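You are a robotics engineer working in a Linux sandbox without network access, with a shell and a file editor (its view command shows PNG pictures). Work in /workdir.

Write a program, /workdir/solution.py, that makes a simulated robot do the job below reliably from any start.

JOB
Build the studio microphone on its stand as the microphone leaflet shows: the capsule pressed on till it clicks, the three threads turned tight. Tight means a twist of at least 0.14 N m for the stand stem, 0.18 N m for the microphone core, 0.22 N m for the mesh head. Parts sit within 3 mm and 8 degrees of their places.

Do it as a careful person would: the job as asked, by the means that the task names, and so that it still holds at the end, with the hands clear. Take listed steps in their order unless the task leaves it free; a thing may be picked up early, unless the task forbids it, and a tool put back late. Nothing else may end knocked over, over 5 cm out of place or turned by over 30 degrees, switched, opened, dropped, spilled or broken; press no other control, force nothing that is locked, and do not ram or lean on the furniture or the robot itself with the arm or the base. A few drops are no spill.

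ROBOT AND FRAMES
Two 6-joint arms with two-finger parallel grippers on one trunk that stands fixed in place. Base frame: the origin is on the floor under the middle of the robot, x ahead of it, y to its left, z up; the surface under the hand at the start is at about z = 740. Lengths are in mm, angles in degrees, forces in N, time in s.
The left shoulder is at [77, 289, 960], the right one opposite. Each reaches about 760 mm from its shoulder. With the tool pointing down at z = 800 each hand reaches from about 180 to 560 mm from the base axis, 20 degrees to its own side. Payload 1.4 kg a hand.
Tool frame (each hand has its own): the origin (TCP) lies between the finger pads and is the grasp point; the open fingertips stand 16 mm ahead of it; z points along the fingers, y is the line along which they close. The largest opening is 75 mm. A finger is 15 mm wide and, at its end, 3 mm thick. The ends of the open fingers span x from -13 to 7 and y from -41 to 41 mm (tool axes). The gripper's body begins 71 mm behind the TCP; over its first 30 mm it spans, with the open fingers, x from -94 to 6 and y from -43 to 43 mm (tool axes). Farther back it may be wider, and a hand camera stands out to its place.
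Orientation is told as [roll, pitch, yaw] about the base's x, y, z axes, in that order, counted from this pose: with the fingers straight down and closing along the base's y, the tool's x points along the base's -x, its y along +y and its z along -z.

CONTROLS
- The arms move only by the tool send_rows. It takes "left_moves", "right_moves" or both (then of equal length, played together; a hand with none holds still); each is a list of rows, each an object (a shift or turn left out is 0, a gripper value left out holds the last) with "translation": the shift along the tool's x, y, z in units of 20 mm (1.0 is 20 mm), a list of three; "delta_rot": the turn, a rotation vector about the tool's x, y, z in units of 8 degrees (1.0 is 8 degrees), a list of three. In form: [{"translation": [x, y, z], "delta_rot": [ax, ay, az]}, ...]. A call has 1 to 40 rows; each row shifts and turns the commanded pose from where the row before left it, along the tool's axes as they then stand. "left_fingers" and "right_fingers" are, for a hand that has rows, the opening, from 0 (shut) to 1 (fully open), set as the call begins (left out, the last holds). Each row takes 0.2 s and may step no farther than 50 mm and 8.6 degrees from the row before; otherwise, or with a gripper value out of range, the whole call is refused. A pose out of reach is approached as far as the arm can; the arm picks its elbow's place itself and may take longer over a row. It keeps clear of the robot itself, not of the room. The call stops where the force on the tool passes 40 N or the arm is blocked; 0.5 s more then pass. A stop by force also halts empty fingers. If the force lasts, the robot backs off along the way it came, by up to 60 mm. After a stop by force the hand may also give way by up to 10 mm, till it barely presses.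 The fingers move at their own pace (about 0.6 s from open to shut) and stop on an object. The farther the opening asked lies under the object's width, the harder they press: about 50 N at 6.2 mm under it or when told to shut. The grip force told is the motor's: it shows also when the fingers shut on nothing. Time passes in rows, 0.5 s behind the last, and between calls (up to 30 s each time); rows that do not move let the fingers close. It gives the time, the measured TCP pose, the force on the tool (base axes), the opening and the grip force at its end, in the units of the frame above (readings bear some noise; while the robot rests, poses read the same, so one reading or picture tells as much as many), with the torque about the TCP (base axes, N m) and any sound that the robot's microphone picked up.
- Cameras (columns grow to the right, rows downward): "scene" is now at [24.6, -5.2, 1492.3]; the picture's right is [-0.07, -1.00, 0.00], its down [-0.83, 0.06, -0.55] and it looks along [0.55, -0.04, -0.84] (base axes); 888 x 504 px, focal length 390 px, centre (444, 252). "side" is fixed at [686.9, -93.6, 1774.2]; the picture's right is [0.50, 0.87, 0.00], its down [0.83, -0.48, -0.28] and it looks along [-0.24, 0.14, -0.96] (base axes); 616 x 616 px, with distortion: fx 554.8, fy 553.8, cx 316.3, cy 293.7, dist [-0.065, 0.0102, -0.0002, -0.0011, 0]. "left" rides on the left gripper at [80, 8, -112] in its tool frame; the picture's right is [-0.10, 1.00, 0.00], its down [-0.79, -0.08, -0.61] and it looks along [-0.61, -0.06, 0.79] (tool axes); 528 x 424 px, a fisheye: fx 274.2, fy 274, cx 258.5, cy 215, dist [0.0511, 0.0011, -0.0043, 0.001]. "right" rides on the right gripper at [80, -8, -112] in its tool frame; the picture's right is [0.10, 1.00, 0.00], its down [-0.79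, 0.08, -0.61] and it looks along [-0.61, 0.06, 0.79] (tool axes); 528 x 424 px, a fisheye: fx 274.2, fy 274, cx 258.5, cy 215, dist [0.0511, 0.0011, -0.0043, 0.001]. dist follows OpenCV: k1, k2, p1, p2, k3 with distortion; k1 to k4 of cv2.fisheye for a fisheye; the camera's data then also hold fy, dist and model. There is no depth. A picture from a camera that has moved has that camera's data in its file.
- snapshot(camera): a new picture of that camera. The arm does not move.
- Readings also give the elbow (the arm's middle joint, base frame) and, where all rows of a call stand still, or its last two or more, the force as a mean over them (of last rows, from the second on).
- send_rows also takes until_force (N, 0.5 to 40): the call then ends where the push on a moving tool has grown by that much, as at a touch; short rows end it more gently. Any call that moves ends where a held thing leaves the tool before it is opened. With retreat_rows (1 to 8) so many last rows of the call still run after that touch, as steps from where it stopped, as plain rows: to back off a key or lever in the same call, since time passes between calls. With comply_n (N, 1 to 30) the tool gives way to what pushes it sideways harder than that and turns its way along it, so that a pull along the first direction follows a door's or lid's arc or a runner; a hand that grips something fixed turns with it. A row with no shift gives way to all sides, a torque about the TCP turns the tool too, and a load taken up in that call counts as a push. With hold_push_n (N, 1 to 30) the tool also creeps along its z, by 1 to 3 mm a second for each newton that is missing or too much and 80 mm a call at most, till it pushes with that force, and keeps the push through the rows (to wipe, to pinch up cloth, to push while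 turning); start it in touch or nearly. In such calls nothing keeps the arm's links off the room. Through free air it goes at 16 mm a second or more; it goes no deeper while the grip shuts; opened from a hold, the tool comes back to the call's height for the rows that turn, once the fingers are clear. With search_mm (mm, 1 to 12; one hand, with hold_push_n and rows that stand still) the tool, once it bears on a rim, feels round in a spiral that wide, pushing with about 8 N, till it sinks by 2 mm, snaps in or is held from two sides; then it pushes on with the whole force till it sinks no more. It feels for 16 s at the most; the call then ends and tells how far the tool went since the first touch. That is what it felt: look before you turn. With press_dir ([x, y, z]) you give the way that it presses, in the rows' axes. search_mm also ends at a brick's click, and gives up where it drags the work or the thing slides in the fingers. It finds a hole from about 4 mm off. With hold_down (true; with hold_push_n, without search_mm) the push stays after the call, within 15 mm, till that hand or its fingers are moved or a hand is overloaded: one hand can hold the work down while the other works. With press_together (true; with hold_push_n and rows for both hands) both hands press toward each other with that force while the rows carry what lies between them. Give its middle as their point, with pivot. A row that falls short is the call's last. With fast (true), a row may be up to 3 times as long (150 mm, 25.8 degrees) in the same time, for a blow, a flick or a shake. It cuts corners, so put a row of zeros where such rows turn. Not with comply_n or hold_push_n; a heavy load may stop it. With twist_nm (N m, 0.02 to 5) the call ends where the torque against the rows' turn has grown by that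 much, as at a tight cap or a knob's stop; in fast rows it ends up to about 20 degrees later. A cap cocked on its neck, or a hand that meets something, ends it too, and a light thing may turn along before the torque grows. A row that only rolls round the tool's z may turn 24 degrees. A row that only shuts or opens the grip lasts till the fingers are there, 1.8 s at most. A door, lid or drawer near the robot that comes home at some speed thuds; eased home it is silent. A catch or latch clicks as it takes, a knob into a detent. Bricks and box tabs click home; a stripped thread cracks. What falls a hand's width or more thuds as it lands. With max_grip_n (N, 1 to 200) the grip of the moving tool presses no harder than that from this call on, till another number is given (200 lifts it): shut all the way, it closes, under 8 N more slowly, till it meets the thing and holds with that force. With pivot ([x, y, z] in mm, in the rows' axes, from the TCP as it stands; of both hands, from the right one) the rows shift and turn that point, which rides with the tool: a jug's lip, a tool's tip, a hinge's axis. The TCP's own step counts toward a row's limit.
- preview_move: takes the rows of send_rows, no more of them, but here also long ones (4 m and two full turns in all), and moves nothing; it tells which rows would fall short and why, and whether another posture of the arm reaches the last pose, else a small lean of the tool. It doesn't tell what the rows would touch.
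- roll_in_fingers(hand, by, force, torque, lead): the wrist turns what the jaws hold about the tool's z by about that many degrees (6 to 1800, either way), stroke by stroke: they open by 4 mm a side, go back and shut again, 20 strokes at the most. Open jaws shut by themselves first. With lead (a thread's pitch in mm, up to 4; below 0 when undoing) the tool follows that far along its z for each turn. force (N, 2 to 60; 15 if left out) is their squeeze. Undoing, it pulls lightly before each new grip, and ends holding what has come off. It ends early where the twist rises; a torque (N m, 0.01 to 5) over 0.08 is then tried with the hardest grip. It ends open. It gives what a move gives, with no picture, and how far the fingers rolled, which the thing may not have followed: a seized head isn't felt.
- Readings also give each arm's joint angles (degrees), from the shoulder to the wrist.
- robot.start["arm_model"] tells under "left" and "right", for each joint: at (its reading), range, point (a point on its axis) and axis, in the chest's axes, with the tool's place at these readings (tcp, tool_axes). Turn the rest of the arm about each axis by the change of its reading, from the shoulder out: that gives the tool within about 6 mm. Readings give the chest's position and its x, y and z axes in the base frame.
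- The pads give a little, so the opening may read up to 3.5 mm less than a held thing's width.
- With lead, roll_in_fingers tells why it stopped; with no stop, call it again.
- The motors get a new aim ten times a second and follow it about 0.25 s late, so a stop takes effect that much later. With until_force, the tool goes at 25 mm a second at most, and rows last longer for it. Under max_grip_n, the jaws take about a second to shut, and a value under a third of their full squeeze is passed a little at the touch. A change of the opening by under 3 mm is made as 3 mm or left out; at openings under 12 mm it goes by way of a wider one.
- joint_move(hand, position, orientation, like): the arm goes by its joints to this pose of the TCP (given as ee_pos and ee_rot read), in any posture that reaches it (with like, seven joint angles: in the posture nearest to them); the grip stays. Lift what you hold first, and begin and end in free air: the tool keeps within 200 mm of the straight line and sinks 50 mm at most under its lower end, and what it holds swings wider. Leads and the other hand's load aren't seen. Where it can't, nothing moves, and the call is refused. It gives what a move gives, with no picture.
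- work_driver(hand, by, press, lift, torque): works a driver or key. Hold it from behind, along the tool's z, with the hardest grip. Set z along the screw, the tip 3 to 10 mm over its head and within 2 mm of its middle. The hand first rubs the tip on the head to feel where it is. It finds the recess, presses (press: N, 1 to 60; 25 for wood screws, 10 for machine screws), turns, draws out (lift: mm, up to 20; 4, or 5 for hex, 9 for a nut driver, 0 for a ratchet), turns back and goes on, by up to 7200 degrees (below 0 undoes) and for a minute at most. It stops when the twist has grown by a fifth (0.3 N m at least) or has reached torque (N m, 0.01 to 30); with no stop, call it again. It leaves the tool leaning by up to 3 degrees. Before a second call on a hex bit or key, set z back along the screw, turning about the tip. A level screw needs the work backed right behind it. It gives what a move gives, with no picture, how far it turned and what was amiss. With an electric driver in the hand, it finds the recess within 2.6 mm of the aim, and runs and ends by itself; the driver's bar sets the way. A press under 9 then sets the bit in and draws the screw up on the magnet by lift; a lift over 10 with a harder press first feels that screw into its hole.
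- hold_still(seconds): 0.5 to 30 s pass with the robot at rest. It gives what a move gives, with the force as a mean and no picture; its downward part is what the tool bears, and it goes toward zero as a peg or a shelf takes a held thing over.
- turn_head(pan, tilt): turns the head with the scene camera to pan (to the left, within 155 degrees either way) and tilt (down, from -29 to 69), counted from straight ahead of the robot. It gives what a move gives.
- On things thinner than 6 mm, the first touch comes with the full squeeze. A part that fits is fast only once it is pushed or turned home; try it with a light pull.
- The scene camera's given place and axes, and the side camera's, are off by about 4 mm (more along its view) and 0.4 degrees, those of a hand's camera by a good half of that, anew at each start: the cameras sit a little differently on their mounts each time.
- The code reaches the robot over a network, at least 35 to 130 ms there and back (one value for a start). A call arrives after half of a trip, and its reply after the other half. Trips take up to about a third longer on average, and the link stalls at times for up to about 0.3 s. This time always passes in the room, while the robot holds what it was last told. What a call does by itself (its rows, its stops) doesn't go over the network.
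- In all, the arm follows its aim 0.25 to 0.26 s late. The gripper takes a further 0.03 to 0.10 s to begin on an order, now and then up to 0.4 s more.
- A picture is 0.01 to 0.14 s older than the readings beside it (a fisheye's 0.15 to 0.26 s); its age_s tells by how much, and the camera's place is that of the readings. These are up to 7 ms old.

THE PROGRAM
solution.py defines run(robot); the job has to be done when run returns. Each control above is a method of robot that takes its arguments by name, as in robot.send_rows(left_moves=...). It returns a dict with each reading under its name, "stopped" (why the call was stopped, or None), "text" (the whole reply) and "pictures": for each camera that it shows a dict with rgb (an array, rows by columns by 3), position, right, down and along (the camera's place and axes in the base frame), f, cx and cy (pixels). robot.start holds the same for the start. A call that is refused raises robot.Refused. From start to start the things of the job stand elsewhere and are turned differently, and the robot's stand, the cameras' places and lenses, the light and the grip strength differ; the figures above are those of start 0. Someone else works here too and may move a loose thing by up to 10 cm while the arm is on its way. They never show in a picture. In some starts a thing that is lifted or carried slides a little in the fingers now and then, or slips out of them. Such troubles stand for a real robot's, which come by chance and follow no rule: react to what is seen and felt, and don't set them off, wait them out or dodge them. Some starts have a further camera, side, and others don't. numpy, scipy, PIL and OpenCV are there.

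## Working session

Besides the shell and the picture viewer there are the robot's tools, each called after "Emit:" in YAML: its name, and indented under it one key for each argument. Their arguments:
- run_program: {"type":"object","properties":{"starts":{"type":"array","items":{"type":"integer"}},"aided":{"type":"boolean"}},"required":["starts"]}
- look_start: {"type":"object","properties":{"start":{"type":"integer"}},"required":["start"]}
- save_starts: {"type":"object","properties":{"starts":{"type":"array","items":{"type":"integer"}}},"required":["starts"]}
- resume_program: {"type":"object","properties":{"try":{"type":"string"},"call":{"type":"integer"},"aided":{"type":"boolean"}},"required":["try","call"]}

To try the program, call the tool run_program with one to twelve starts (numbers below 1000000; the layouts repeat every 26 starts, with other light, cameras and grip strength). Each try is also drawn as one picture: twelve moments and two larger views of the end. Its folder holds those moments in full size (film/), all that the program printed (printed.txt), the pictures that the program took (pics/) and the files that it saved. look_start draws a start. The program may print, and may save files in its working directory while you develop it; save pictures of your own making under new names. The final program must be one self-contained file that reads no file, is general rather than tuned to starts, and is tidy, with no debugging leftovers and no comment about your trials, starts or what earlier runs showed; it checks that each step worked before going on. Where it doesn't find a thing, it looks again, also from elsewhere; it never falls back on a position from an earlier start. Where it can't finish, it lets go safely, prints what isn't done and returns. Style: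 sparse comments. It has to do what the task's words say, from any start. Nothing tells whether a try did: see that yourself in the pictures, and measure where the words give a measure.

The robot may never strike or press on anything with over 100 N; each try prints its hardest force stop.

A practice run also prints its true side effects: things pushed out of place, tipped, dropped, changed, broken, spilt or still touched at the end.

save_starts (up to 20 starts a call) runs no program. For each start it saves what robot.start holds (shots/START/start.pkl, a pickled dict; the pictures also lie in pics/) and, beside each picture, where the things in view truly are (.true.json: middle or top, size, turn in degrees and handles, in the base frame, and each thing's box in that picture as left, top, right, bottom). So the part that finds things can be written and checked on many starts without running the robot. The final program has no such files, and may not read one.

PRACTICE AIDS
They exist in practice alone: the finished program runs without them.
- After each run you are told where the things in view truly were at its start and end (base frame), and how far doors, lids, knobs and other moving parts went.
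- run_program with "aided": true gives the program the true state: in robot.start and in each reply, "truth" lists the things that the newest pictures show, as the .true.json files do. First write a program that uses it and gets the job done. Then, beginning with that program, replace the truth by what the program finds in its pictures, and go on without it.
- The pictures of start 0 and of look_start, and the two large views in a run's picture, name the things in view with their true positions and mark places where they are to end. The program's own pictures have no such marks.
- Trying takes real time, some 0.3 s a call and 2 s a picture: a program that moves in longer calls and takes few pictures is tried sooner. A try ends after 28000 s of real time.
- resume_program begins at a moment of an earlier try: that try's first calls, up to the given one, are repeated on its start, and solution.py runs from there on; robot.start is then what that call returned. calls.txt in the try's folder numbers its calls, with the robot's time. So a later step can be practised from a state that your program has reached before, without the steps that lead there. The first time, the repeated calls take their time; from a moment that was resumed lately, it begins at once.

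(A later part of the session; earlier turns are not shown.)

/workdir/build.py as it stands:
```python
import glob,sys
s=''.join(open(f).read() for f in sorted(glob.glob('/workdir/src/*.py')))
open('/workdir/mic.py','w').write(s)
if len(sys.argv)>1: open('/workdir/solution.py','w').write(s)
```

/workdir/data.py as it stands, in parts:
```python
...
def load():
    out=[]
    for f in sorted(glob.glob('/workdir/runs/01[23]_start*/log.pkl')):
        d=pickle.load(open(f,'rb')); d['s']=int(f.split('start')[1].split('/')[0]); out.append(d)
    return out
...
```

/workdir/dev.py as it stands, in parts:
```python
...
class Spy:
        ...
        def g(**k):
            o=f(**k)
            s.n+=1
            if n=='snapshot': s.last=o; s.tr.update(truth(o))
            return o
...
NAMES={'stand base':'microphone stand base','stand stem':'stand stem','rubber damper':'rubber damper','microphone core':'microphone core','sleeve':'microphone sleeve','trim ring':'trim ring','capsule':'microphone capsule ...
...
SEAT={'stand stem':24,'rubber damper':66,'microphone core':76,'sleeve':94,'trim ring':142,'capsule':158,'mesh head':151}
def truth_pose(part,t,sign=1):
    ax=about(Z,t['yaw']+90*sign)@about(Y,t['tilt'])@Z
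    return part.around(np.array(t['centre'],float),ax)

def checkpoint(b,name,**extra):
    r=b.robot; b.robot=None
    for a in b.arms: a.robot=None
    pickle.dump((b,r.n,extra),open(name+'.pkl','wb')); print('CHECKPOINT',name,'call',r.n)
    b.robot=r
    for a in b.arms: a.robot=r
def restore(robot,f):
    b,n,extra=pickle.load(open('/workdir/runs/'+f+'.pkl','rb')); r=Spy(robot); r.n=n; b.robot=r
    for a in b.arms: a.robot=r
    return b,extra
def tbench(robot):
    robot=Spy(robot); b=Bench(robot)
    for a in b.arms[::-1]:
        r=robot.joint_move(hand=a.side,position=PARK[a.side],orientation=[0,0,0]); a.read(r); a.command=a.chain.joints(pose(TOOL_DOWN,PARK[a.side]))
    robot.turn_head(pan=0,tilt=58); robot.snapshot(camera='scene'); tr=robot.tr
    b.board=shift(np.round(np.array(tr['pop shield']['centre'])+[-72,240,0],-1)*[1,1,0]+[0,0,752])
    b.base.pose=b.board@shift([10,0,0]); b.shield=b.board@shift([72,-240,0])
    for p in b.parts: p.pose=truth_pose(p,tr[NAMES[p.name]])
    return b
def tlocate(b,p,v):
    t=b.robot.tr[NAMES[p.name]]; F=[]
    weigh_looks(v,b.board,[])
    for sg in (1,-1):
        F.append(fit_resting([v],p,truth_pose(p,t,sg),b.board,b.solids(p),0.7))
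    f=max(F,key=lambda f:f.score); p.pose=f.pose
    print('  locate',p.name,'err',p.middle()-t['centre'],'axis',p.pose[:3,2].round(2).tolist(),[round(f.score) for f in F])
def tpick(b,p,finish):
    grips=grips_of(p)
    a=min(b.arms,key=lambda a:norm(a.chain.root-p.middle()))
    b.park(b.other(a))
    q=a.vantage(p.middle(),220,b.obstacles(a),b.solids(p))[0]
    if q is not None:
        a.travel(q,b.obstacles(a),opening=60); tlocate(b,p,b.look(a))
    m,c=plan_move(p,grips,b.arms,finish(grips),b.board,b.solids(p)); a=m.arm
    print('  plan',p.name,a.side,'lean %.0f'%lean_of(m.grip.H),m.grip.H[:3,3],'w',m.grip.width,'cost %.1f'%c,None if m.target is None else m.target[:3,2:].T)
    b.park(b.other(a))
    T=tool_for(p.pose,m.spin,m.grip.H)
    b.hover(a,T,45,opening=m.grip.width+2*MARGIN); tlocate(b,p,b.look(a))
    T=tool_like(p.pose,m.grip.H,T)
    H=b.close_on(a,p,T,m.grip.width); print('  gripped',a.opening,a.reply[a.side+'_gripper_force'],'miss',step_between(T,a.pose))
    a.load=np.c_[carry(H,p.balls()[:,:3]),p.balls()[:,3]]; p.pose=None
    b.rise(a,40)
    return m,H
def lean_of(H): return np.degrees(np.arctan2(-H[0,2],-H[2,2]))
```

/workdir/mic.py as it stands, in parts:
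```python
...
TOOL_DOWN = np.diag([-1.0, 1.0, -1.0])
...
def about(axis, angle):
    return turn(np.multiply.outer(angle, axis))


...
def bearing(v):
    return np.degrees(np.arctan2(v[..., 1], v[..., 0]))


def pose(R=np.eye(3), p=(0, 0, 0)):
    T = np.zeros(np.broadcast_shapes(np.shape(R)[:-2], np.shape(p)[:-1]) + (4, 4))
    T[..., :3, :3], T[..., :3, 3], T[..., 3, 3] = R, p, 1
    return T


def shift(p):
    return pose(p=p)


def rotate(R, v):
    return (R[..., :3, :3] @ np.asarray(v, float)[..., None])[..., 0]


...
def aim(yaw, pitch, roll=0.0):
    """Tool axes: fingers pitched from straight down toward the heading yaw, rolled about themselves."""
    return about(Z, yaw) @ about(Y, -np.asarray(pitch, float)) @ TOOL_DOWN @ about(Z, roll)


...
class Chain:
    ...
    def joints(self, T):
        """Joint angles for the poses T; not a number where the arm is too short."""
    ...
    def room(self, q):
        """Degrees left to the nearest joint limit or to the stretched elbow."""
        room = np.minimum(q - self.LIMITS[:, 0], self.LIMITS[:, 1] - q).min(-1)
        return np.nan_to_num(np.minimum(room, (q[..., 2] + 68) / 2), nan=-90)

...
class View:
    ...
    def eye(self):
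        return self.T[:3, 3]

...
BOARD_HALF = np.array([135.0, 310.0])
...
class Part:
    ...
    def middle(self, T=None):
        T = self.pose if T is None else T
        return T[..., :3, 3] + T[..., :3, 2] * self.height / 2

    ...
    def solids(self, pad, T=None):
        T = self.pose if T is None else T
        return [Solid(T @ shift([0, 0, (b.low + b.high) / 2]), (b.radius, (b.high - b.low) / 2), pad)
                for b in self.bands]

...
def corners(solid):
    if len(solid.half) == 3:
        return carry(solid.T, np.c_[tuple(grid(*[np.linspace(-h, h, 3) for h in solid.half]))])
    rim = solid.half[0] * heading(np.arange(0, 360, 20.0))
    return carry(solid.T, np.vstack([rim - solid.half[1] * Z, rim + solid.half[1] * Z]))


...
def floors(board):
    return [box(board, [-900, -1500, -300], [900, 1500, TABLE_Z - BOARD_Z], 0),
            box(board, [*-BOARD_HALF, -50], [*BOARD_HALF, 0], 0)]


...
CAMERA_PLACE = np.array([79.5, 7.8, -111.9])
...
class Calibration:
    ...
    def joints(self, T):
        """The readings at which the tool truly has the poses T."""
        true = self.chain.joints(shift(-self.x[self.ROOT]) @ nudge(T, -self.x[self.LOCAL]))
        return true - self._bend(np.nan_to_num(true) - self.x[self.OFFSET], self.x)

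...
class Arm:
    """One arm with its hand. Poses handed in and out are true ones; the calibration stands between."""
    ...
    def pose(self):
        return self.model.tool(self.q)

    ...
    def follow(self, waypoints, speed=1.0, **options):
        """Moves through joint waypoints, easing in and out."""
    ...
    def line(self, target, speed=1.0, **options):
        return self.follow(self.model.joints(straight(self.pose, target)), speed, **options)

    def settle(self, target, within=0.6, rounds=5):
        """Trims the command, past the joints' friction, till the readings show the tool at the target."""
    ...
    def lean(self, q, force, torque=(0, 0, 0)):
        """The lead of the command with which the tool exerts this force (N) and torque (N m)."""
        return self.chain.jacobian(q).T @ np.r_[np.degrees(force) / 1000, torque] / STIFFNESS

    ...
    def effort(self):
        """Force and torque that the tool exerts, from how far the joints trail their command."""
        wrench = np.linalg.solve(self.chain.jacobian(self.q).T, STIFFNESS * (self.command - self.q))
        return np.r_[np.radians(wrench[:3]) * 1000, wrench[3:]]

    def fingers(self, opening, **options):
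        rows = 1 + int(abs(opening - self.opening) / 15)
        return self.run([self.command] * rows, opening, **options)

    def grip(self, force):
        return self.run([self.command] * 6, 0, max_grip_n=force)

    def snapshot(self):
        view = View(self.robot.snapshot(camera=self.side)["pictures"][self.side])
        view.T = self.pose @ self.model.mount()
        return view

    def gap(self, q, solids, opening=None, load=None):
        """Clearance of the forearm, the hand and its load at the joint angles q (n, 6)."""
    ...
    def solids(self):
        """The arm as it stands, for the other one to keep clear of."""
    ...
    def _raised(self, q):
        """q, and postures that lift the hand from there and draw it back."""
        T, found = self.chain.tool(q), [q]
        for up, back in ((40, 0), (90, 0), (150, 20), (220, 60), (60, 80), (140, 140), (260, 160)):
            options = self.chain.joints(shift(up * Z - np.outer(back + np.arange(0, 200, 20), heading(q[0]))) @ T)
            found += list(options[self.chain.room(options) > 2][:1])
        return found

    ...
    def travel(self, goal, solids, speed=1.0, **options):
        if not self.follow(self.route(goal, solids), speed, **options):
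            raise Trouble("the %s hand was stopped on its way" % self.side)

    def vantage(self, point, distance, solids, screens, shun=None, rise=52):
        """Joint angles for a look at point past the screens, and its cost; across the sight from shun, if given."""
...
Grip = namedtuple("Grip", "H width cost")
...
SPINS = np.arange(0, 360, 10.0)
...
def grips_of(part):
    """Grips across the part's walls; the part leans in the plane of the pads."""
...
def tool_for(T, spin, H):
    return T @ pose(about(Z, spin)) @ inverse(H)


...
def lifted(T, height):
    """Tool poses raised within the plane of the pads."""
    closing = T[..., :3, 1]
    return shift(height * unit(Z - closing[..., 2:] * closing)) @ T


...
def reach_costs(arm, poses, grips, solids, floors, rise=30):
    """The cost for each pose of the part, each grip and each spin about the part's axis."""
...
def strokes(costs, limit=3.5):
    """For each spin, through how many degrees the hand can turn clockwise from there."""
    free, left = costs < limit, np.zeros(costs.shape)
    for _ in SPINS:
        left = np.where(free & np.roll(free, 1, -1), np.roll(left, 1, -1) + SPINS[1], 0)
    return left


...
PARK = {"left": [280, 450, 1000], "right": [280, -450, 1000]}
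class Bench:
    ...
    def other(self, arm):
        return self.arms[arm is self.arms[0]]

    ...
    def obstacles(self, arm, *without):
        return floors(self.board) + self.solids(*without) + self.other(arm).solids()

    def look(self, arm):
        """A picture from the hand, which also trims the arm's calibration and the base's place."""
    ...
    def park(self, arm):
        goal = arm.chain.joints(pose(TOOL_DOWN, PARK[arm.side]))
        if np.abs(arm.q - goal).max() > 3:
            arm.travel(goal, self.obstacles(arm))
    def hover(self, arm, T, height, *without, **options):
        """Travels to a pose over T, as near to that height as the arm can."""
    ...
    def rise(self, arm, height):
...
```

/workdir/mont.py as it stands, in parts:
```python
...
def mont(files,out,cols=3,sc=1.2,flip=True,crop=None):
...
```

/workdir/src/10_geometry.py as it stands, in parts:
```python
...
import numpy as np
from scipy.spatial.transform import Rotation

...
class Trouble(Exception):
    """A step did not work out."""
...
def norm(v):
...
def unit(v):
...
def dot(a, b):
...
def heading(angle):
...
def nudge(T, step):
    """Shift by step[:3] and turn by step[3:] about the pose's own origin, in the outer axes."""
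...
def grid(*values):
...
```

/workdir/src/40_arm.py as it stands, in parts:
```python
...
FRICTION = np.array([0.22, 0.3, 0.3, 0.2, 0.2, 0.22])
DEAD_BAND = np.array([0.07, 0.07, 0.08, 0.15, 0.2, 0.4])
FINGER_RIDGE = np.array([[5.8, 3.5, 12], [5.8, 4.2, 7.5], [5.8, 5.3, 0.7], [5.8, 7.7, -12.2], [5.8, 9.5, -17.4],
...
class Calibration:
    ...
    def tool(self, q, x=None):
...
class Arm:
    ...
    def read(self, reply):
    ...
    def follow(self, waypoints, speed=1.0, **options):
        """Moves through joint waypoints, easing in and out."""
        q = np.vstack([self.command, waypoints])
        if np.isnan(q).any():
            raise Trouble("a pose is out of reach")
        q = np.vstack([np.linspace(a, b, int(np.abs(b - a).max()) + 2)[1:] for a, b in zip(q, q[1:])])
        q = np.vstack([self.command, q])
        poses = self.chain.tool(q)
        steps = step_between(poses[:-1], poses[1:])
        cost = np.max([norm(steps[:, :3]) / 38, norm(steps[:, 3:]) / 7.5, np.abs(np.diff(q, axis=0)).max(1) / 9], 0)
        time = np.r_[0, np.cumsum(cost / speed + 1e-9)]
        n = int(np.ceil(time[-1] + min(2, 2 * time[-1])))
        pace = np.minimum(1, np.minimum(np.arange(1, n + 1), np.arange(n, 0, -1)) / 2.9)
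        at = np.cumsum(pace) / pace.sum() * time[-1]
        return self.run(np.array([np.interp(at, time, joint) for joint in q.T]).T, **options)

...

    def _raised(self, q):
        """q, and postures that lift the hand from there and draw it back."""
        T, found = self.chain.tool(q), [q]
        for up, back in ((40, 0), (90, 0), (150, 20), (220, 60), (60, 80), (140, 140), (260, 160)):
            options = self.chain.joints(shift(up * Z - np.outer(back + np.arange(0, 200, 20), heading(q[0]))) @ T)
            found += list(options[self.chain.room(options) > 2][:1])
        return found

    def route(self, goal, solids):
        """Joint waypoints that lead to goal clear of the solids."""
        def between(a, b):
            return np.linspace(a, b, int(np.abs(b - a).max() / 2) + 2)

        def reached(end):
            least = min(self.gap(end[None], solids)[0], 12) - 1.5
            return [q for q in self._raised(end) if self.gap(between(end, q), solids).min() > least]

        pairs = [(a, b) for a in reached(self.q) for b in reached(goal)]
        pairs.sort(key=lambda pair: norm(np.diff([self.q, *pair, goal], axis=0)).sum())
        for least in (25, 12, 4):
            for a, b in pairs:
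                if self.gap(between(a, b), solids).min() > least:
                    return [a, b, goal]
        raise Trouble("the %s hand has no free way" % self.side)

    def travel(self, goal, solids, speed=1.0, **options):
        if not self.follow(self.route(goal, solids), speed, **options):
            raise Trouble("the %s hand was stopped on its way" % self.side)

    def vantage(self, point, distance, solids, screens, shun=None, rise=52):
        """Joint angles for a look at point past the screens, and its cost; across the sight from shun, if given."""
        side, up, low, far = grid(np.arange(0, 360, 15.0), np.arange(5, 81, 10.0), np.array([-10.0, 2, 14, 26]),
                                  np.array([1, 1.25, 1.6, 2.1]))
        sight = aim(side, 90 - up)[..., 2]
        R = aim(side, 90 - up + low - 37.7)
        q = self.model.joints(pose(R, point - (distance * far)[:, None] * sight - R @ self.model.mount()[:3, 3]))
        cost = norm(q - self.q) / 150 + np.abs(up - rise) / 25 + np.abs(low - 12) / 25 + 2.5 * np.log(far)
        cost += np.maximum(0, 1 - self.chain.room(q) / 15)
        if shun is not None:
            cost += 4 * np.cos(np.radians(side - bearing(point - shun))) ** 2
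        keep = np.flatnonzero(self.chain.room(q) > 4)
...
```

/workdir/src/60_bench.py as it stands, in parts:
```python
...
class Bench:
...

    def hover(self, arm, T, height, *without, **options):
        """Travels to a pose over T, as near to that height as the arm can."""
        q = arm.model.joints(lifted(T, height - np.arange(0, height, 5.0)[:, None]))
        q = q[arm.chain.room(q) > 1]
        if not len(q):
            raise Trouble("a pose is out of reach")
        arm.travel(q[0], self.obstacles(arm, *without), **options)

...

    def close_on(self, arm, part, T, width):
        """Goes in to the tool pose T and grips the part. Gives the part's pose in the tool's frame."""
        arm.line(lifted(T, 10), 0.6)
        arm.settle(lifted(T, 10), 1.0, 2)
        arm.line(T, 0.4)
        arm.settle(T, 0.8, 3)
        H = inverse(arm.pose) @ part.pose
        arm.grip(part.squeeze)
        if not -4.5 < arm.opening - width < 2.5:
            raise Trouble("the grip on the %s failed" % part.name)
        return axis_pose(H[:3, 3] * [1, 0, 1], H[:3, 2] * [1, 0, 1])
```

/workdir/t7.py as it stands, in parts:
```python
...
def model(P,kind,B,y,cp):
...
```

```bash
cd /workdir
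cat > xs.py <<'EOF'
from dev import *
LOG=[]
_run=Arm.run
def run_(self,commands,opening=None,**o):
    c0,q0=self.command.copy(),self.q.copy(); ok=_run(self,commands,opening,**o)
    LOG.append((self.side,c0,np.array(commands),q0,self.q.copy(),len(self.load),getattr(self,'touch',False)))
    x=[(k,v) for k,v in self.reply.items() if 'sound' in k or 'hear' in k or (k=='stopped' and v) or 'reach' in k]
    if x: print('   !!',x)
    return ok
Arm.run=run_
def calib(b):
    for a in b.arms:
        for y,d in((np.sign(a.chain.root[1])*170,400),(0,300)):
            a.travel(a.vantage(b.board[:3,3]+[0,y,0],d,b.obstacles(a),b.solids(b.base))[0],b.obstacles(a)); b.look(a)
        b.park(a)
def fetch(b,p,goal,entry,stroke=False):
    def cost(a,grips):
        c=reach_costs(a,goal[None],grips,b.solids(p),floors(b.board),entry+6)[0]
        return c+(1.5*np.maximum(0,1-strokes(c)/120) if stroke else 0)
    def finish(grips):
        return np.array([cost(a,grips).min(-1) for a in b.arms])+np.array([3*(not 0<=lean_of(g.H)<65) for g in grips])
    while 1:
        m,H=tpick(b,p,finish); a=m.arm; g=Grip(H,m.grip.width,0)
        if m.target is None: return a,g,tool_for(goal,SPINS[cost(a,[g])[0].argmin()],H)
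        T=tool_for(m.target,SPINS[reach_costs(a,m.target[None],[g],b.solids(p),floors(b.board))[0,0].argmin()],H)
        b.hover(a,T,40); b.look(a); a.line(lifted(T,8),.5); a.settle(lifted(T,8),1,2); a.line(lifted(T,-1.5),.3); a.settle(lifted(T,-1),1,1)
        a.fingers(g.width+12); a.load=np.zeros((0,4)); p.pose=m.target; b.rise(a,45)
def helper(b,a,point):
    o=b.other(a); q,c=o.vantage(point,170,b.obstacles(o),b.solids(b.base,*[p for p in b.parts if p.fitted])+a.solids(),a.pose[:3,3]+rotate(a.pose,CAMERA_PLACE),25)
    o.travel(q,b.obstacles(o),opening=70); b.look(o); return o
def show(b,a,p,H,tag,pic=False):
    P=a.pose@H; s='%s bottom %s tilt %s Mz %.2f w %.1f'%(tag,P[:3,3]-b.base.pose[:3,3],np.degrees(P[:2,2]),a.effort[5],a.opening)
    if pic:
        b.robot.snapshot(camera=b.other(a).side); t=b.robot.tr[NAMES[p.name]]; s+=' TRUE %s y%s t%s'%(np.array(t['centre'])-b.base.pose[:3,3]-[0,0,p.height/2],t['yaw'],t['tilt'])
    print(s)
def push(a,T,F,speed=.3):
    q=a.model.joints(T); a.follow([q+a.lean(q,[0,0,-F])],speed)
def arrive(b,a,p,g,T,entry):
    b.hover(a,T,entry+25); b.look(a); a.line(lifted(T,entry+5),.5); a.settle(lifted(T,entry+5),1,2)
    helper(b,a,(T@g.H)[:3,3]+[0,0,entry]); b.look(a); a.settle(lifted(T,entry+4),.5,4); show(b,a,p,g.H,'hover',True)
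def lower(b,a,p,g,T,entry,end):
    a.touch=True
    for h in list(np.arange(entry-4,end,-8))+[end]:
        a.line(lifted(T,h),.3); show(b,a,p,g.H,'  h%d'%h)
    z=(a.pose@g.H)[2,3]-(T@g.H)[2,3]
    push(a,lifted(T,z-1),4); show(b,a,p,g.H,'  4N',True)
def letgo(b,a,p,g,goal):
    a.follow([a.q],.3); a.fingers(g.width+12); a.touch=False; a.load=np.zeros((0,4)); p.pose=goal; p.fitted=True; b.rise(a,50); show(b,a,p,g.H,'released',True)
def screw(b,a,p,g,goal,F,n=14,target=.35):
    H=g.H; P=goal@shift([0,0,4]); now=bearing((a.pose@H)[:3,0]); total=0
    c=reach_costs(a,P[None],[g],b.solids(p)+b.other(a).solids(),floors(b.board),0)[0,0]; L=strokes(c); k=L.argmax(); end=SPINS[k]-L[k]; print('stroke',L[k])
    for i in range(n):
        a.grip(F); a.touch=True; span=(now-end+20)%360-20; z=(a.pose@H)[2,3]-goal[2,3]
        Q=a.model.joints(tool_for(goal@shift([0,0,z-.5]),now-np.linspace(0,span,30),H))
        a.follow([q+a.lean(q,[0,0,-3]) for q in Q],.8); total+=span; show(b,a,p,H,'  turned %d'%total,True); M=-a.effort[5]
        a.follow([Q[-1]]); a.fingers(g.width+12); a.touch=False
        if M>target: break
        a.follow(a.model.joints(tool_for(P,end+np.arange(0,L[k]+1,5),H))); now=SPINS[k]; a.settle(tool_for(P,now,H),1,1)
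    a.load=np.zeros((0,4)); p.pose=goal; p.fitted=True; b.rise(a,50)
def savelog(): pickle.dump(LOG,open('moves.pkl','wb'))
EOF
cat > solution.py <<'EOF'
import sys
sys.path.insert(0,'/workdir')
from xs import *
def run(robot):
    b,e=restore(robot,'020_start6/on'); a=b.arms[e['side']=='right']; o=b.other(a); H,T=e['H'],e['T']; p=b.parts[0]
    np.set_printoptions(precision=1)
    a.load=np.zeros((0,4)); p.pose=b.base.pose@shift([0,0,22]); p.fitted=True; b.rise(a,50); b.park(o); b.park(a)
    try:
        p=b.parts[1]; goal=b.base.pose@shift([0,0,64]); a,g,T=fetch(b,p,goal,20); arrive(b,a,p,g,T,20); lower(b,a,p,g,T,20,-2); letgo(b,a,p,g,goal)
        b.park(b.other(a)); b.park(a); checkpoint(b,'damper')
        p=b.parts[2]; goal=b.base.pose@shift([0,0,74]); a,g,T=fetch(b,p,goal,10,True); arrive(b,a,p,g,T,10); lower(b,a,p,g,T,10,2)
        checkpoint(b,'core_on',g=g,side=a.side); screw(b,a,p,g,goal,18,target=.25); b.park(b.other(a)); b.park(a); checkpoint(b,'core')
    finally: savelog()
EOF
```

```text
(no output)
```

Emit:
resume_program:
  try: "020_start6"
  call: 230
  aided: true

```text
start 6: the program crashed; ended at 409 s after 2 calls; force stops 0; side effects: none; picture: runs/022_start6/film.png
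truly, at the start (base frame, mm): rubber damper middle [497.0, 349.0, 753.0], turned -62.0 degrees; microphone sleeve middle [363.0, 290.0, 776.0], turned 0.0 degrees; trim ring middle [444.0, -242.0, 756.0], turned 157.0 degrees; pop shield middle [492.0, -210.0, 852.0], turned -90.0 degrees; stand stem middle [434.0, 253.0, 764.0], turned -90.0 degrees; microphone core middle [541.0, 205.0, 771.0], turned 80.0 degrees; microphone capsule middle [515.0, -136.0, 762.0], turned -27.0 degrees; mesh head middle [549.0, 7.0, 775.0], turned -93.0 degrees; microphone stand base middle [430.0, 30.0, 768.0], turned -90.0 degrees; microphone work board middle [420.0, 30.0, 754.0], turned -90.0 degrees
truly, at the end (base frame, mm): rubber damper middle [497.0, 350.0, 752.0], turned -63.0 degrees; microphone sleeve middle [363.0, 290.0, 776.0], turned 0.0 degrees; trim ring middle [444.0, -242.0, 756.0], turned 157.0 degrees; pop shield middle [493.0, -210.0, 852.0], turned -90.0 degrees; stand stem middle [430.0, 30.0, 805.0], turned -145.0 degrees; microphone core middle [541.0, 205.0, 771.0], turned 80.0 degrees; microphone capsule middle [515.0, -136.0, 762.0], turned -27.0 degrees; mesh head middle [549.0, 7.0, 775.0], turned -93.0 degrees; microphone stand base middle [430.0, 30.0, 768.0], turned -90.0 degrees; microphone work board middle [420.0, 30.0, 754.0], turned -90.0 degrees; folded orange t-shirt middle [423.0, -406.0, 750.0], turned -91.0 degrees; folded orange t-shirt middle [413.0, -410.0, 771.0], turned -89.0 degrees; yellow block middle [465.0, 758.0, 752.0], turned -86.0 degrees; microphone leaflet middle [862.0, 178.0, 873.0], turned -88.0 degrees
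Traceback (most recent call last):
  File "solution.py", line 7, in run
    a.load=np.zeros((0,4)); p.pose=b.base.pose@shift([0,0,22]); p.fitted=True; b.rise(a,50); b.park(o); b.park(a)
                                                                                                        ~~~~~~^^^
  File "/workdir/mic.py", line 1292, in park
    arm.travel(goal, self.obstacles(arm))
    ~~~~~~~~~~^^^^^^^^^^^^^^^^^^^^^^^^^^^
  File "/workdir/mic.py", line 1089, in travel
    if not self.follow(self.route(goal, solids), speed, **options):
                       ~~~~~~~~~~^^^^^^^^^^^^^^
  File "/workdir/mic.py", line 1086, in route
    raise Trouble("the %s hand has no free way" % self.side)
mic.Trouble: the right hand has no free way
```

```bash
cd /workdir; python3 - <<'EOF'
from dev import *
b,n,e=pickle.load(open('runs/020_start6/on.pkl','rb')); a=b.arms[1]; o=b.arms[0]; p=b.parts[0]
o.q=o.chain.joints(pose(TOOL_DOWN,PARK['left']))
a.load=np.zeros((0,4)); p.pose=b.base.pose@shift([0,0,22]); print(a.q,a.pose[:3,3])
q=a.model.joints(lifted(a.pose,np.arange(2,51,6.0)[:,None])); print(a.chain.room(q))
S=b.obstacles(a); print(a.gap(q,S))
for x in a._raised(q[-1] if a.chain.room(q[-1])>0 else q[0]): print(x,a.gap(x[None],S))
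g=a.chain.joints(pose(TOOL_DOWN,PARK['right']))
for x in a._raised(g): print(x,a.gap(x[None],S))
EOF
```

```text
[ 39.9  65.5 -50.4  -7.2  16.9 106.8] [433.   28.9 818.3]
[  4.7   3.4   2.    0.4  -1.2  -3.   -5.   -7.4 -10.8]
[ 5.8  5.9  6.   8.5 13.1 13.5 14.3 16.9 20.9]
[ 39.9  65.4 -50.8  -6.7  16.9 106.9] [5.8]
[ 39.9  56.5 -42.7  -5.8  16.9 106.9] [7.4]
[ 39.9  43.  -29.9  -5.2  16.9 106.9] [40.]
[ 39.9  17.7  -4.9  -4.9  16.9 106.9] [40.]
[ 39.9  38.3 -15.1 -15.3  16.9 106.9] [40.]
[ 39.9  22.3  -8.9  -5.5  16.9 106.9] [40.]
[-29.6   7.    2.6  -9.6  -0.   29.6] [40.]
```

```bash
cd /workdir; python3 - <<'EOF'
p='/workdir/src/40_arm.py'; s=open(p).read()
i=s.index('    def _raised('); j=s.index('    def travel(')
s=s[:i]+'''    def _raised(self, q):
        """Postures that lift the hand from q, drawing it back or tipping it up where the arm is too short."""
        T, found = self.model.tool(q), []
        back, tip = grid(np.arange(0, 161, 20.0), np.arange(0, 41, 5.0))
        order = np.argsort(back + 3 * tip)
        steps = np.c_[-np.outer(back, heading(q[0])), -np.outer(tip, heading(q[0] + 90))][order]
        for up, drawn in ((25, 0), (50, 0), (90, 0), (150, 20), (220, 60), (40, 50), (120, 130), (260, 160)):
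            options = self.model.joints(nudge(T, steps + np.r_[up * Z - drawn * heading(q[0]), 0, 0, 0]))
            found += list(options[self.chain.room(options) > 2][:1])
        return found

    def route(self, goal, solids):
        """Joint waypoints that lead to goal clear of the solids: the shortest way through a few drawn postures."""
        ends = np.array([self.q, goal])
        tight = self.gap(ends, solids)

        def free(q, margin):
            away = norm((q[:, None] - ends) * LEVERS)
            return self.gap(q, solids) > np.minimum(margin, (tight - 0.7 + away / 9).min(1))

        draw = np.random.default_rng(0)
        seeds = np.array(self._raised(self.q) + self._raised(goal) + list(ends))
        share = draw.random((500, 1))
        drawn = share * draw.choice(seeds, 500) + (1 - share) * draw.choice(seeds, 500)
        drawn += draw.normal(size=(500, 6)) * [4, 12, 10, 14, 10, 10] - [0, 8, 0, 8, 0, 0]
        drawn = drawn[self.chain.room(drawn) > 3]
        for margin in (28, 15, 5):
            nodes = np.vstack([ends, seeds[:-2][free(seeds[:-2], margin)], drawn[free(drawn, margin + 8)][:70]])
            lengths, sound = norm((nodes[:, None] - nodes) * LEVERS) + 30, set()
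            for _ in range(250):
                before = dijkstra(lengths, indices=1, return_predecessors=True)[1]
                if before[0] < 0:
                    break
                path = [0]
                while path[-1] != 1:
                    path.append(before[path[-1]])
                for a, b in set(zip(path, path[1:])) - sound:
                    if free(np.linspace(nodes[a], nodes[b], int(lengths[a, b] / 5)), margin).all():
                        sound.add((a, b))
                    else:
                        lengths[a, b] = lengths[b, a] = np.inf
                if sound.issuperset(zip(path, path[1:])):
                    return nodes[path[1:]]
        raise Trouble("the %s hand has no free way" % self.side)

'''+s[j:]
s=s.replace('''DEAD_BAND =''','''LEVERS = np.array([8.0, 8, 7, 4, 3, 2])
DEAD_BAND =''')
s=s.replace('''        q = np.vstack([np.linspace(a, b, int(np.abs(b - a).max()) + 2)[1:] for a, b in zip(q, q[1:])])
        q = np.vstack([self.command, q])
''','''        q = np.vstack([np.linspace(a, b, int(np.abs(b - a).max()) + 2) for a, b in zip(q, q[1:])])
''')
s=s.replace('''        time = np.r_[0, np.cumsum(cost / speed + 1e-9)]
''','''        if len(q) > 3:
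            ways = unit(np.diff(q, axis=0) * LEVERS)
            cost[1:-1] += (cost[1:-1] < 1e-9) * (1 - dot(ways[:-2], ways[2:])) * speed * (norm(q[-1] - q[0]) > 5)
        time = np.r_[0, np.cumsum(cost / speed + 1e-9)]
''').replace('"""Moves through joint waypoints, easing in and out."""','"""Moves through joint waypoints, easing in and out and lingering at corners."""')
open(p,'w').write(s)
p='/workdir/src/10_geometry.py'; s=open(p).read()
s=s.replace("from scipy.spatial","from scipy.sparse.csgraph import dijkstra\nfrom scipy.spatial")
open(p,'w').write(s)
EOF
python3 build.py; python3 - <<'EOF'
from dev import *
import time
b,n,e=pickle.load(open('runs/020_start6/on.pkl','rb')); a=b.arms[1]; o=b.arms[0]; p=b.parts[0]
o.q=o.chain.joints(pose(TOOL_DOWN,PARK['left']))
a.load=np.zeros((0,4)); p.pose=b.base.pose@shift([0,0,22])
g=a.chain.joints(pose(TOOL_DOWN,PARK['right'])); t=time.time()
r=a.route(g,b.obstacles(a)); print(time.time()-t,r,a.model.tool(r)[:,:3,3])
EOF
```

```text
1.5534961223602295 [[  2.7  24.  -40.7 -23.9  14.2  61. ]
 [-29.6   7.    2.6  -9.6  -0.   29.6]] [[ 545.9 -272.4 1132.8]
 [ 279.8 -450.3  998.8]]
```

Emit:
resume_program:
  try: "020_start6"
  call: 230
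  aided: true

```text
start 6: the program crashed; ended at 435 s after 14 calls; force stops 0; side effects: none; picture: runs/023_start6/film.png
truly, at the start (base frame, mm): rubber damper middle [497.0, 349.0, 753.0], turned -62.0 degrees; microphone sleeve middle [363.0, 290.0, 776.0], turned 0.0 degrees; trim ring middle [444.0, -242.0, 756.0], turned 157.0 degrees; pop shield middle [492.0, -210.0, 852.0], turned -90.0 degrees; stand stem middle [434.0, 253.0, 764.0], turned -90.0 degrees; microphone core middle [541.0, 205.0, 771.0], turned 80.0 degrees; microphone capsule middle [515.0, -136.0, 762.0], turned -27.0 degrees; mesh head middle [549.0, 7.0, 775.0], turned -93.0 degrees; microphone stand base middle [430.0, 30.0, 768.0], turned -90.0 degrees; microphone work board middle [420.0, 30.0, 754.0], turned -90.0 degrees
truly, at the end (base frame, mm): rubber damper middle [496.0, 358.0, 745.0], turned -66.0 degrees; microphone sleeve middle [365.0, 283.0, 776.0], turned 1.0 degrees; trim ring middle [444.0, -242.0, 756.0], turned 157.0 degrees; pop shield middle [493.0, -210.0, 852.0], turned -90.0 degrees; stand stem middle [430.0, 30.0, 805.0], turned -145.0 degrees; microphone core middle [541.0, 205.0, 771.0], turned 80.0 degrees; microphone capsule middle [515.0, -136.0, 762.0], turned -27.0 degrees; mesh head middle [549.0, 7.0, 775.0], turned -93.0 degrees; folded orange t-shirt middle [413.0, -410.0, 771.0], turned -89.0 degrees; folded orange t-shirt middle [423.0, -406.0, 750.0], turned -91.0 degrees; microphone stand base middle [430.0, 30.0, 768.0], turned -90.0 degrees; microphone work board middle [420.0, 30.0, 754.0], turned -90.0 degrees; earplug case middle [430.0, -695.0, 749.0], turned -2.0 degrees; microphone leaflet middle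 [862.0, 178.0, 873.0], turned -88.0 degrees; yellow block middle [465.0, 758.0, 752.0], turned -86.0 degrees; red block middle [543.0, 758.0, 765.0], turned -95.0 degrees
  locate rubber damper err [-3.9  1.8  5.2] axis [0.35, 0.27, 0.9] [4554, 4535]
  plan rubber damper left lean 20 [ 4.4  0.  14.8] w 33.6 cost 0.7 None
  locate rubber damper err [-3.4  2.3  8.8] axis [-0.43, -0.16, 0.89] [5286, 5543]
Traceback (most recent call last):
  File "solution.py", line 9, in run
    p=b.parts[1]; goal=b.base.pose@shift([0,0,64]); a,g,T=fetch(b,p,goal,20); arrive(b,a,p,g,T,20); lower(b,a,p,g,T,20,-2); letgo(b,a,p,g,goal)
                                                          ~~~~~^^^^^^^^^^^^^
  File "/workdir/xs.py", line 23, in fetch
    m,H=tpick(b,p,finish); a=m.arm; g=Grip(H,m.grip.width,0)
        ~~~~~^^^^^^^^^^^^
  File "/workdir/dev.py", line 77, in tpick
    H=b.close_on(a,p,T,m.grip.width); print('  gripped',a.opening,a.reply[a.side+'_gripper_force'],'miss',step_between(T,a.pose))
  File "/workdir/mic.py", line 1339, in close_on
    raise Trouble("the grip on the %s failed" % part.name)
mic.Trouble: the grip on the rubber damper failed
```

```bash
cd /workdir; ls runs/023_start6/film runs/023_start6/pics; python3 -c "
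from mont import *
f=sorted(glob.glob('runs/023_start6/pics/*.png'))
mont(f[-2:]+sorted(glob.glob('runs/023_start6/film/*.png'))[-1:],'pics/a.png',3,0.9)"
```

```text
runs/023_start6/film:
00_403s.png
01_403s.png
02_403s.png
03_427s.png
04_427s.png
05_427s.png
06_427s.png
07_427s.png
08_427s.png
09_435s.png
10_435s.png
11_435s.png

runs/023_start6/pics:
281_left.json
281_left.png
283_left.json
283_left.png
```

View /workdir/pics/a.png

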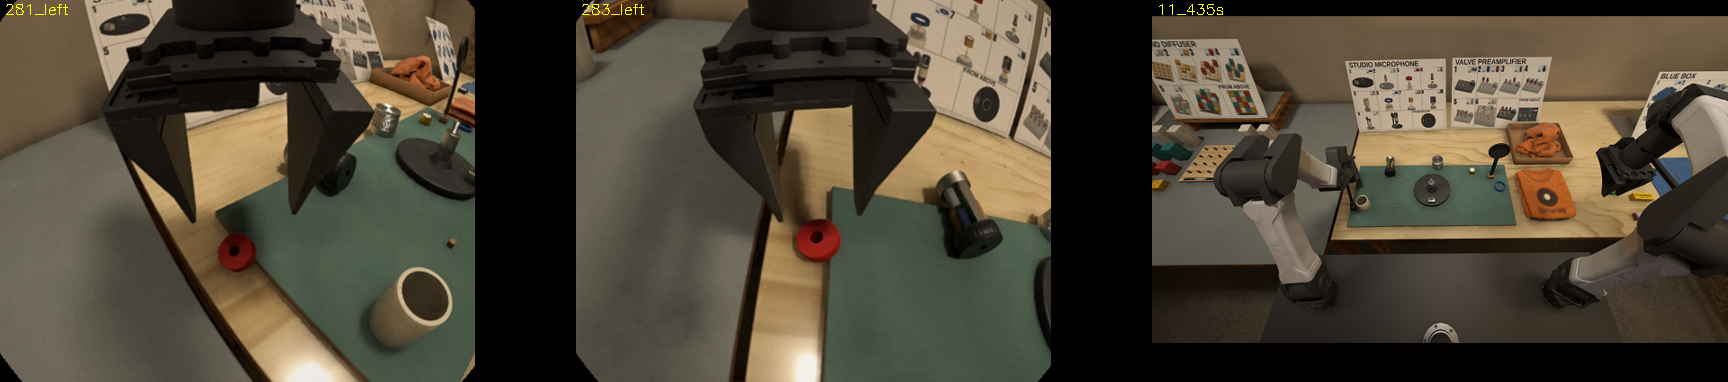

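```bash
cd /workdir; python3 - <<'EOF'
p='/workdir/src/40_arm.py'; s=open(p).read()
s=s.replace("away / 9","away / 6")
s=s.replace('''    def travel(''','''    def way_out(self, T, height, solids, opening=None):
        """Joint waypoints, from T on, that raise the hand within the plane of its pads as far as it can go."""
        closing, best = T[:3, 1], np.zeros((0, 6))
        up, home = (unit(way - dot(way, closing) * closing) for way in (Z, unit((self.chain.root - T[:3, 3]) * [1, 1, 0])))
        back = unit(-T[:3, 2] + dot(T[:3, 2], up) * up)
        share = np.linspace(0, 1, int(height / 3) + 2)[:, None]
        for tip, aside in itertools.product((0, 8, -8, 18, -18), (0 * up, 0.3 * home, 0.5 * back, 0.7 * home, 1.2 * back)):
            q = self.model.joints(nudge(T, share * np.r_[height * (up + aside), tip * closing]))
            q = q[np.minimum.accumulate(self.chain.room(q)) > 0.5]
            gaps = self.gap(q, solids, opening)
            q = q[np.minimum.accumulate(gaps) > np.minimum(gaps[:1], 6) - 1]
            best = q if len(q) > len(best) else best
            if len(best) == len(share):
                break
        if not len(best):
            raise Trouble("a pose is out of reach")
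        return best

    def travel(''')
open(p,'w').write(s)
p='/workdir/src/60_bench.py'; s=open(p).read()
i=s.index('    def hover('); j=s.index('    def close_on(')
s=s[:i]+'''    def hover(self, arm, T, height, opening=None):
        """Travels to where the way in to the tool pose T begins."""
        solids = self.obstacles(arm)
        if opening is not None and abs(opening - arm.opening) > 3:
            arm.fingers(opening)
        arm.travel(arm.way_out(T, height, solids)[-1], solids)

    def rise(self, arm, height=45):
        arm.follow(arm.way_out(arm.pose, height, self.obstacles(arm)), 0.5)

    def descend(self, arm, T, height=45):
        """Goes the way in to the tool pose T, with a halt to trim the aim."""
        way = arm.way_out(T, height, self.obstacles(arm))[::-1]
        if len(way) > 5:
            arm.follow(way[:-3], 0.6)
            arm.settle(arm.model.tool(way[-4]), 1.0, 2)
        arm.follow(way[-3:] + arm.command - arm.q, 0.4)
        arm.settle(T, 0.8, 3)

'''+s[j:]
s=s.replace('''        arm.line(lifted(T, 10), 0.6)
        arm.settle(lifted(T, 10), 1.0, 2)
        arm.line(T, 0.4)
        arm.settle(T, 0.8, 3)
''','''        self.descend(arm, T)
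''')
open(p,'w').write(s)
p='/workdir/dev.py'; s=open(p).read()
s=s.replace('''def truth_pose(part,t,sign=1):
    ax=about(Z,t['yaw']+90*sign)@about(Y,t['tilt'])@Z
''','''def truth_pose(part,t,sign=1,board=None):
    ax=about(Z,t['yaw']+90*sign)@about(Y,t['tilt'])@Z
    if board is not None and 5<t['tilt']<55:
        d=np.array(t['centre'][:2])-board[:2,3]; k=(BOARD_HALF-np.abs(d)).argmin()
        ax=np.sin(np.radians(t['tilt']))*np.eye(3)[k]*np.sign(d[k])+np.cos(np.radians(t['tilt']))*Z
''').replace("truth_pose(p,t,sg)","truth_pose(p,t,sg,b.board)").replace("truth_pose(p,tr[NAMES[p.name]])","truth_pose(p,tr[NAMES[p.name]],1,b.board)")
s=s.replace("    grips=grips_of(p)\n","    grips=grips_of(p); b.robot.tr.setdefault(NAMES[p.name],dict(centre=p.middle(),yaw=0,tilt=0))\n")
open(p,'w').write(s)
p='/workdir/xs.py'; s=open(p).read()
s=s.replace("a.line(lifted(T,8),.5); a.settle(lifted(T,8),1,2); a.line(lifted(T,-1.5),.3); a.settle(lifted(T,-1),1,1)","b.descend(a,lifted(T,-.5),40)")
s=s.replace("b.hover(a,T,entry+25)","b.hover(a,lifted(T,entry+5),20)")
open(p,'w').write(s)
EOF
python3 build.py
```

```text
(no output)
```

Emit:
resume_program:
  try: "020_start6"
  call: 230
  aided: true

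```text
start 6: the program ran to its end; ended at 574 s after 104 calls; force stops 0; side effects: none; picture: runs/024_start6/film.png
truly, at the start (base frame, mm): rubber damper middle [497.0, 349.0, 753.0], turned -62.0 degrees; microphone sleeve middle [363.0, 290.0, 776.0], turned 0.0 degrees; trim ring middle [444.0, -242.0, 756.0], turned 157.0 degrees; pop shield middle [492.0, -210.0, 852.0], turned -90.0 degrees; stand stem middle [434.0, 253.0, 764.0], turned -90.0 degrees; microphone core middle [541.0, 205.0, 771.0], turned 80.0 degrees; microphone capsule middle [515.0, -136.0, 762.0], turned -27.0 degrees; mesh head middle [549.0, 7.0, 775.0], turned -93.0 degrees; microphone stand base middle [430.0, 30.0, 768.0], turned -90.0 degrees; microphone work board middle [420.0, 30.0, 754.0], turned -90.0 degrees
truly, at the end (base frame, mm): rubber damper middle [431.0, 30.0, 821.0], turned 159.0 degrees; microphone sleeve middle [363.0, 290.0, 776.0], turned 0.0 degrees; trim ring middle [444.0, -242.0, 756.0], turned 157.0 degrees; pop shield middle [490.0, -210.0, 852.0], turned -90.0 degrees; stand stem middle [430.0, 30.0, 805.0], turned -145.0 degrees; microphone core middle [383.0, -45.0, 779.0], turned 102.0 degrees; microphone capsule middle [515.0, -136.0, 762.0], turned -27.0 degrees; mesh head middle [549.0, 7.0, 775.0], turned -93.0 degrees; folded orange t-shirt middle [413.0, -410.0, 771.0], turned -89.0 degrees; folded orange t-shirt middle [423.0, -406.0, 750.0], turned -91.0 degrees; earplug case middle [430.0, -695.0, 749.0], turned -2.0 degrees; yellow block middle [465.0, 758.0, 752.0], turned -86.0 degrees; orange t-shirt middle [665.0, -456.0, 778.0], its own corners (two of the hem, then the upper outer ends) [[653.0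, -475.0, 745.0], [662.0, -423.0, 746.0], [636.0, -367.0, 745.0], [726.0, -505.0, 745.0]], the middle of its top edge [658.0, -430.0, 813.0], 18% lying open
  locate rubber damper err [1.2 0.  0.7] axis [0.0, 0.49, 0.87] [7495, 7495]
  plan rubber damper left lean 20 [ 4.4  0.  14.8] w 33.6 cost 0.8 None
  locate rubber damper err [ 0.5 -0.1  0.3] axis [-0.0, 0.46, 0.89] [7013, 7013]
  gripped 32.0 8.6 miss [ 0.8 -0.9  2.  -0.1  0.   0.1]
hover bottom [-0.2  2.3 89.1] tilt [-0.1  0.2] Mz 0.04 w 32.0 TRUE [ 0.7  1.1 89. ] y159.0 t4
  h16 bottom [-0.1  1.8 83.8] tilt [-0.3  0.4] Mz -0.02 w 32.0
  h8 bottom [-1.5  0.3 74.6] tilt [0.  0.2] Mz -0.01 w 32.4
  h0 bottom [-0.8 -0.3 67.8] tilt [-0.   0.3] Mz -0.01 w 32.8
  h-2 bottom [-0.9 -0.5 65.6] tilt [-0.   0.3] Mz -0.02 w 32.8
  4N bottom [-1.4 -0.8 65.1] tilt [-0.   0.1] Mz -0.04 w 32.8 TRUE [-0.3  0.1 65. ] y158.0 t4
released bottom [ -3.8   1.3 110.6] tilt [ 0.4 -0.1] Mz 0.03 w 45.6 TRUE [-0.3 -0.9 64. ] y159.0 t0
CHECKPOINT damper call 271
  locate microphone core err [ 0.5  0.2 -0.5] axis [0.99, 0.1, -0.11] [-743, 6433]
  plan microphone core left lean 120 [ 34.9   0.  -11.7] w 33.0 cost 2.3 [[  0.7  -0.7   0. ]
 [311.3 -99.4 773.8]]
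  locate microphone core err [1.  0.3 0.8] axis [0.99, 0.11, -0.07] [-2486, 7668]
  gripped 35.2 27.7 miss [ 0.2  0.3 -0.3  0.1 -0.1  0.1]
  locate microphone core err [ 0.1 -0.4 -0. ] axis [0.72, -0.69, -0.06] [3967, 11839]
  plan microphone core right lean 60 [ 6.3  0.  13.3] w 43.6 cost 0.8 None
  locate microphone core err [ 0.2 -0.3  0.2] axis [0.71, -0.7, -0.06] [3875, 7007]
  gripped 43.2 29.2 miss [-3.6 -0.7  2.8 -0.2  0.4  0.2]
hover bottom [-3.8 -3.2 85. ] tilt [1.1 0.6] Mz 0.65 w 43.2 TRUE [-3.3 -2.2 84.5] y-123.0 t1
  h6 bottom [-3.4 -3.5 84.9] tilt [0.7 0.4] Mz -0.32 w 43.2
  h2 bottom [-2.9 -4.1 84.4] tilt [ 0.5 -0.1] Mz -0.11 w 43.2
  4N bottom [-2.7 -4.7 83.8] tilt [0.5 0.2] Mz -0.02 w 43.2 TRUE [-3.3 -4.2 84.5] y-123.0 t1
CHECKPOINT core_on call 326
stroke 90.0
  turned 50 bottom [-3.4 -4.3 84.6] tilt [0.9 0.1] Mz -0.91 w 43.6 TRUE [-4.3 -2.2 84.5] y-172.0 t1
CHECKPOINT core call 334
```

```bash
cd /workdir; python3 - <<'EOF'
from mont import *
import pickle
np.set_printoptions(precision=1,suppress=True,linewidth=200)
f=sorted(glob.glob('runs/024_start6/pics/*.png')); print(f[-9:])
mont(f[-8:-2],'pics/a.png',3,0.9)
L=pickle.load(open('runs/024_start6/moves.pkl','rb'))
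for s,c0,C,q0,q,ld,t in L[-36:-8]: print(s,len(C),C[-1],'lead',C[-1]-q,'dq',q-q0,ld,t)
EOF
```

```text
['runs/024_start6/pics/335_left.png', 'runs/024_start6/pics/347_right.png', 'runs/024_start6/pics/350_right.png', 'runs/024_start6/pics/362_right.png', 'runs/024_start6/pics/367_left.png', 'runs/024_start6/pics/368_right.png', 'runs/024_start6/pics/373_left.png', 'runs/024_start6/pics/378_left.png', 'runs/024_start6/pics/381_left.png']
left 2 [-60.3  45.9   0.2 -77.8   8.5  11.1] lead [ 0.1  0.9  0.5  0.6  0.2 -0. ] dq [-0.1  0.   0.2 -0.2  0.1 -0. ] 120 False
left 1 [-60.1  46.2   0.2 -77.4   8.5  11.1] lead [ 0.2  1.2  0.4  1.1  0.3 -0.1] dq [ 0.1 -0.   0.1 -0.1 -0.1  0.1] 120 False
left 1 [-60.1  46.2   0.2 -77.4   8.5  11.1] lead [ 0.2  1.4  0.4  1.3  0.2 -0.1] dq [-0.  -0.1  0.1 -0.1  0.1 -0. ] 120 False
left 6 [-60.2  40.2  -3.4 -70.8   8.3  11.2] lead [ 0.1 -0.2 -0.9  0.8 -0.1  0. ] dq [-0.1 -4.4 -2.3  7.1  0.1 -0.1] 0 False
left 23 [ 29.6   7.    2.6  -9.6  -0.  -29.6] lead [-0.1 -0.1 -0.3  0.4 -0.3  0.1] dq [ 90.  -33.3   5.5  61.6  -8.1 -40.8] 0 False
right 12 [ 29.8  14.2  26.6 -47.7   6.3  40. ] lead [ 1.2  1.1  0.1 -0.9 -0.1 -0.7] dq [ 58.7   5.8  25.1 -37.8   6.1  10.5] 0 False
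right 1 [ 29.8  14.2  26.6 -47.7   6.3  40. ] lead [ 1.1  0.9 -0.1 -0.7 -0.1 -0.9] dq [ 0.1  0.2  0.1 -0.2 -0.   0.2] 0 False
right 20 [ 13.3  35.3  19.4 -40.5  31.3 -55.1] lead [ 0.5  0.8  0.8 -2.   0.3 -1.2] dq [-15.9  21.2  -8.1   8.4  24.7 -94.8] 0 False
right 5 [ 13.8  40.9  20.1 -47.9  31.4 -56.8] lead [ 0.9  1.  -0.  -1.3  0.3 -1. ] dq [ 0.1  5.4  1.6 -8.1  0.1 -1.9] 0 False
right 2 [ 14.7  41.8  20.1 -49.2  31.6 -57.8] lead [ 0.7  0.9 -0.1 -1.5  0.4 -0.9] dq [ 1.1  1.   0.1 -1.1  0.1 -1.1] 0 False
right 2 [ 14.7  40.6  20.1 -49.4  31.6 -57.8] lead [ 0.7 -0.3  0.  -1.7  0.3 -0.9] dq [ 0.  -0.  -0.1  0.1  0.1 -0. ] 0 False
right 2 [ 14.6  42.   19.9 -51.   31.7 -57.9] lead [ 0.7  0.8 -0.1 -1.8  0.1 -1. ] dq [-0.1  0.3 -0.1 -1.5  0.2  0.1] 0 False
right 2 [ 14.8  43.1  19.6 -51.   31.1 -57.9] lead [ 0.7  1.5 -0.4 -1.3 -0.2 -0.7] dq [ 0.2  0.5 -0.1 -0.5 -0.3 -0.2] 0 False
right 2 [ 14.8  43.7  19.5 -49.1  31.1 -57.9] lead [ 0.8  1.3 -0.1 -1.  -0.1 -1. ] dq [-0.1  0.7 -0.4  1.6 -0.1  0.3] 0 False
right 2 [ 14.9  42.   20.2 -50.3  31.1 -57.9] lead [ 0.7  0.3 -0.4 -1.5 -0.  -0.8] dq [ 0.2 -0.8  1.  -0.7 -0.1 -0.2] 0 False
right 6 [ 14.9  42.   20.2 -50.3  31.1 -57.9] lead [ 0.7  0.4 -0.2 -1.6 -0.1 -0.9] dq [-0.  -0.  -0.1  0.1  0.1  0.2] 0 False
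right 5 [ 13.6  34.8  20.9 -41.9  31.1 -56.3] lead [ 0.4 -0.2  0.3 -0.6  0.5 -0.9] dq [-1.  -6.6  0.1  7.4 -0.6  1.6] 120 False
right 23 [ 29.9  28.5  21.8 -97.1  40.4  26.3] lead [ 0.5  0.9 -0.5 -2.4  0.5 -0.2] dq [ 16.2  -7.5   1.7 -53.3   9.3  81.9] 120 False
right 5 [  30.4   31.1   23.2 -101.3   40.    26.1] lead [ 0.6  0.9 -0.3 -2.3  0.1 -0.4] dq [ 0.3  2.6  1.2 -4.4 -0.1  0. ] 120 False
right 2 [  31.    32.    22.9 -103.6   40.    26.1] lead [ 0.5  0.8 -0.5 -2.5  0.1 -0.4] dq [ 0.7  1.  -0.1 -2.1  0.  -0. ] 120 False
right 3 [  30.1   30.8   22.7 -103.8   40.    26.1] lead [ 0.3 -0.1 -0.7 -2.3  0.  -0.4] dq [-0.7 -0.3 -0.  -0.4  0.1  0. ] 120 False
left 14 [-65.  -14.5  37.2 -55.4  31.1  39.8] lead [ 0.1  0.2 -0.1 -0.5  0.2  0.1] dq [-94.7 -21.8  34.3 -44.9  30.6  69.3] 0 False
right 3 [  30.5   31.5   22.5 -101.2   40.    25.7] lead [ 0.4  0.6 -0.6 -1.7  0.1 -0.6] dq [ 0.3  0.  -0.2  2.  -0.1 -0.1] 120 False
right 2 [  30.8   31.7   22.5 -103.1   40.2   25.5] lead [ 0.6  0.9 -0.5 -2.9  0.2 -0.6] dq [ 0.  -0.  -0.1 -0.7  0.1 -0.3] 120 False
right 2 [  31.    32.1   23.5 -104.2   40.2   25.5] lead [ 0.6  1.1 -0.7 -2.2  0.1 -0.4] dq [ 0.3  0.1  1.1 -1.9  0.1 -0.2] 120 False
right 3 [  30.1   32.3   22.5 -101.1   40.2   26.4] lead [ 0.2  1.1 -0.6 -1.4 -0.2 -0.3] dq [-0.5  0.2 -1.   2.3  0.3  0.7] 120 False
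right 2 [  30.1   32.3   23.6 -102.9   40.    26.2] lead [ 0.2  1.2  0.1 -2.5 -0.4 -0.5] dq [-0.1 -0.   0.4 -0.7  0.   0. ] 120 True
right 3 [  30.1   32.9   23.8 -103.7   40.1   26.2] lead [ 0.5  1.6 -0.1 -2.3 -1.  -0.6] dq [-0.3  0.2  0.4 -1.   0.6  0.1] 120 True
```

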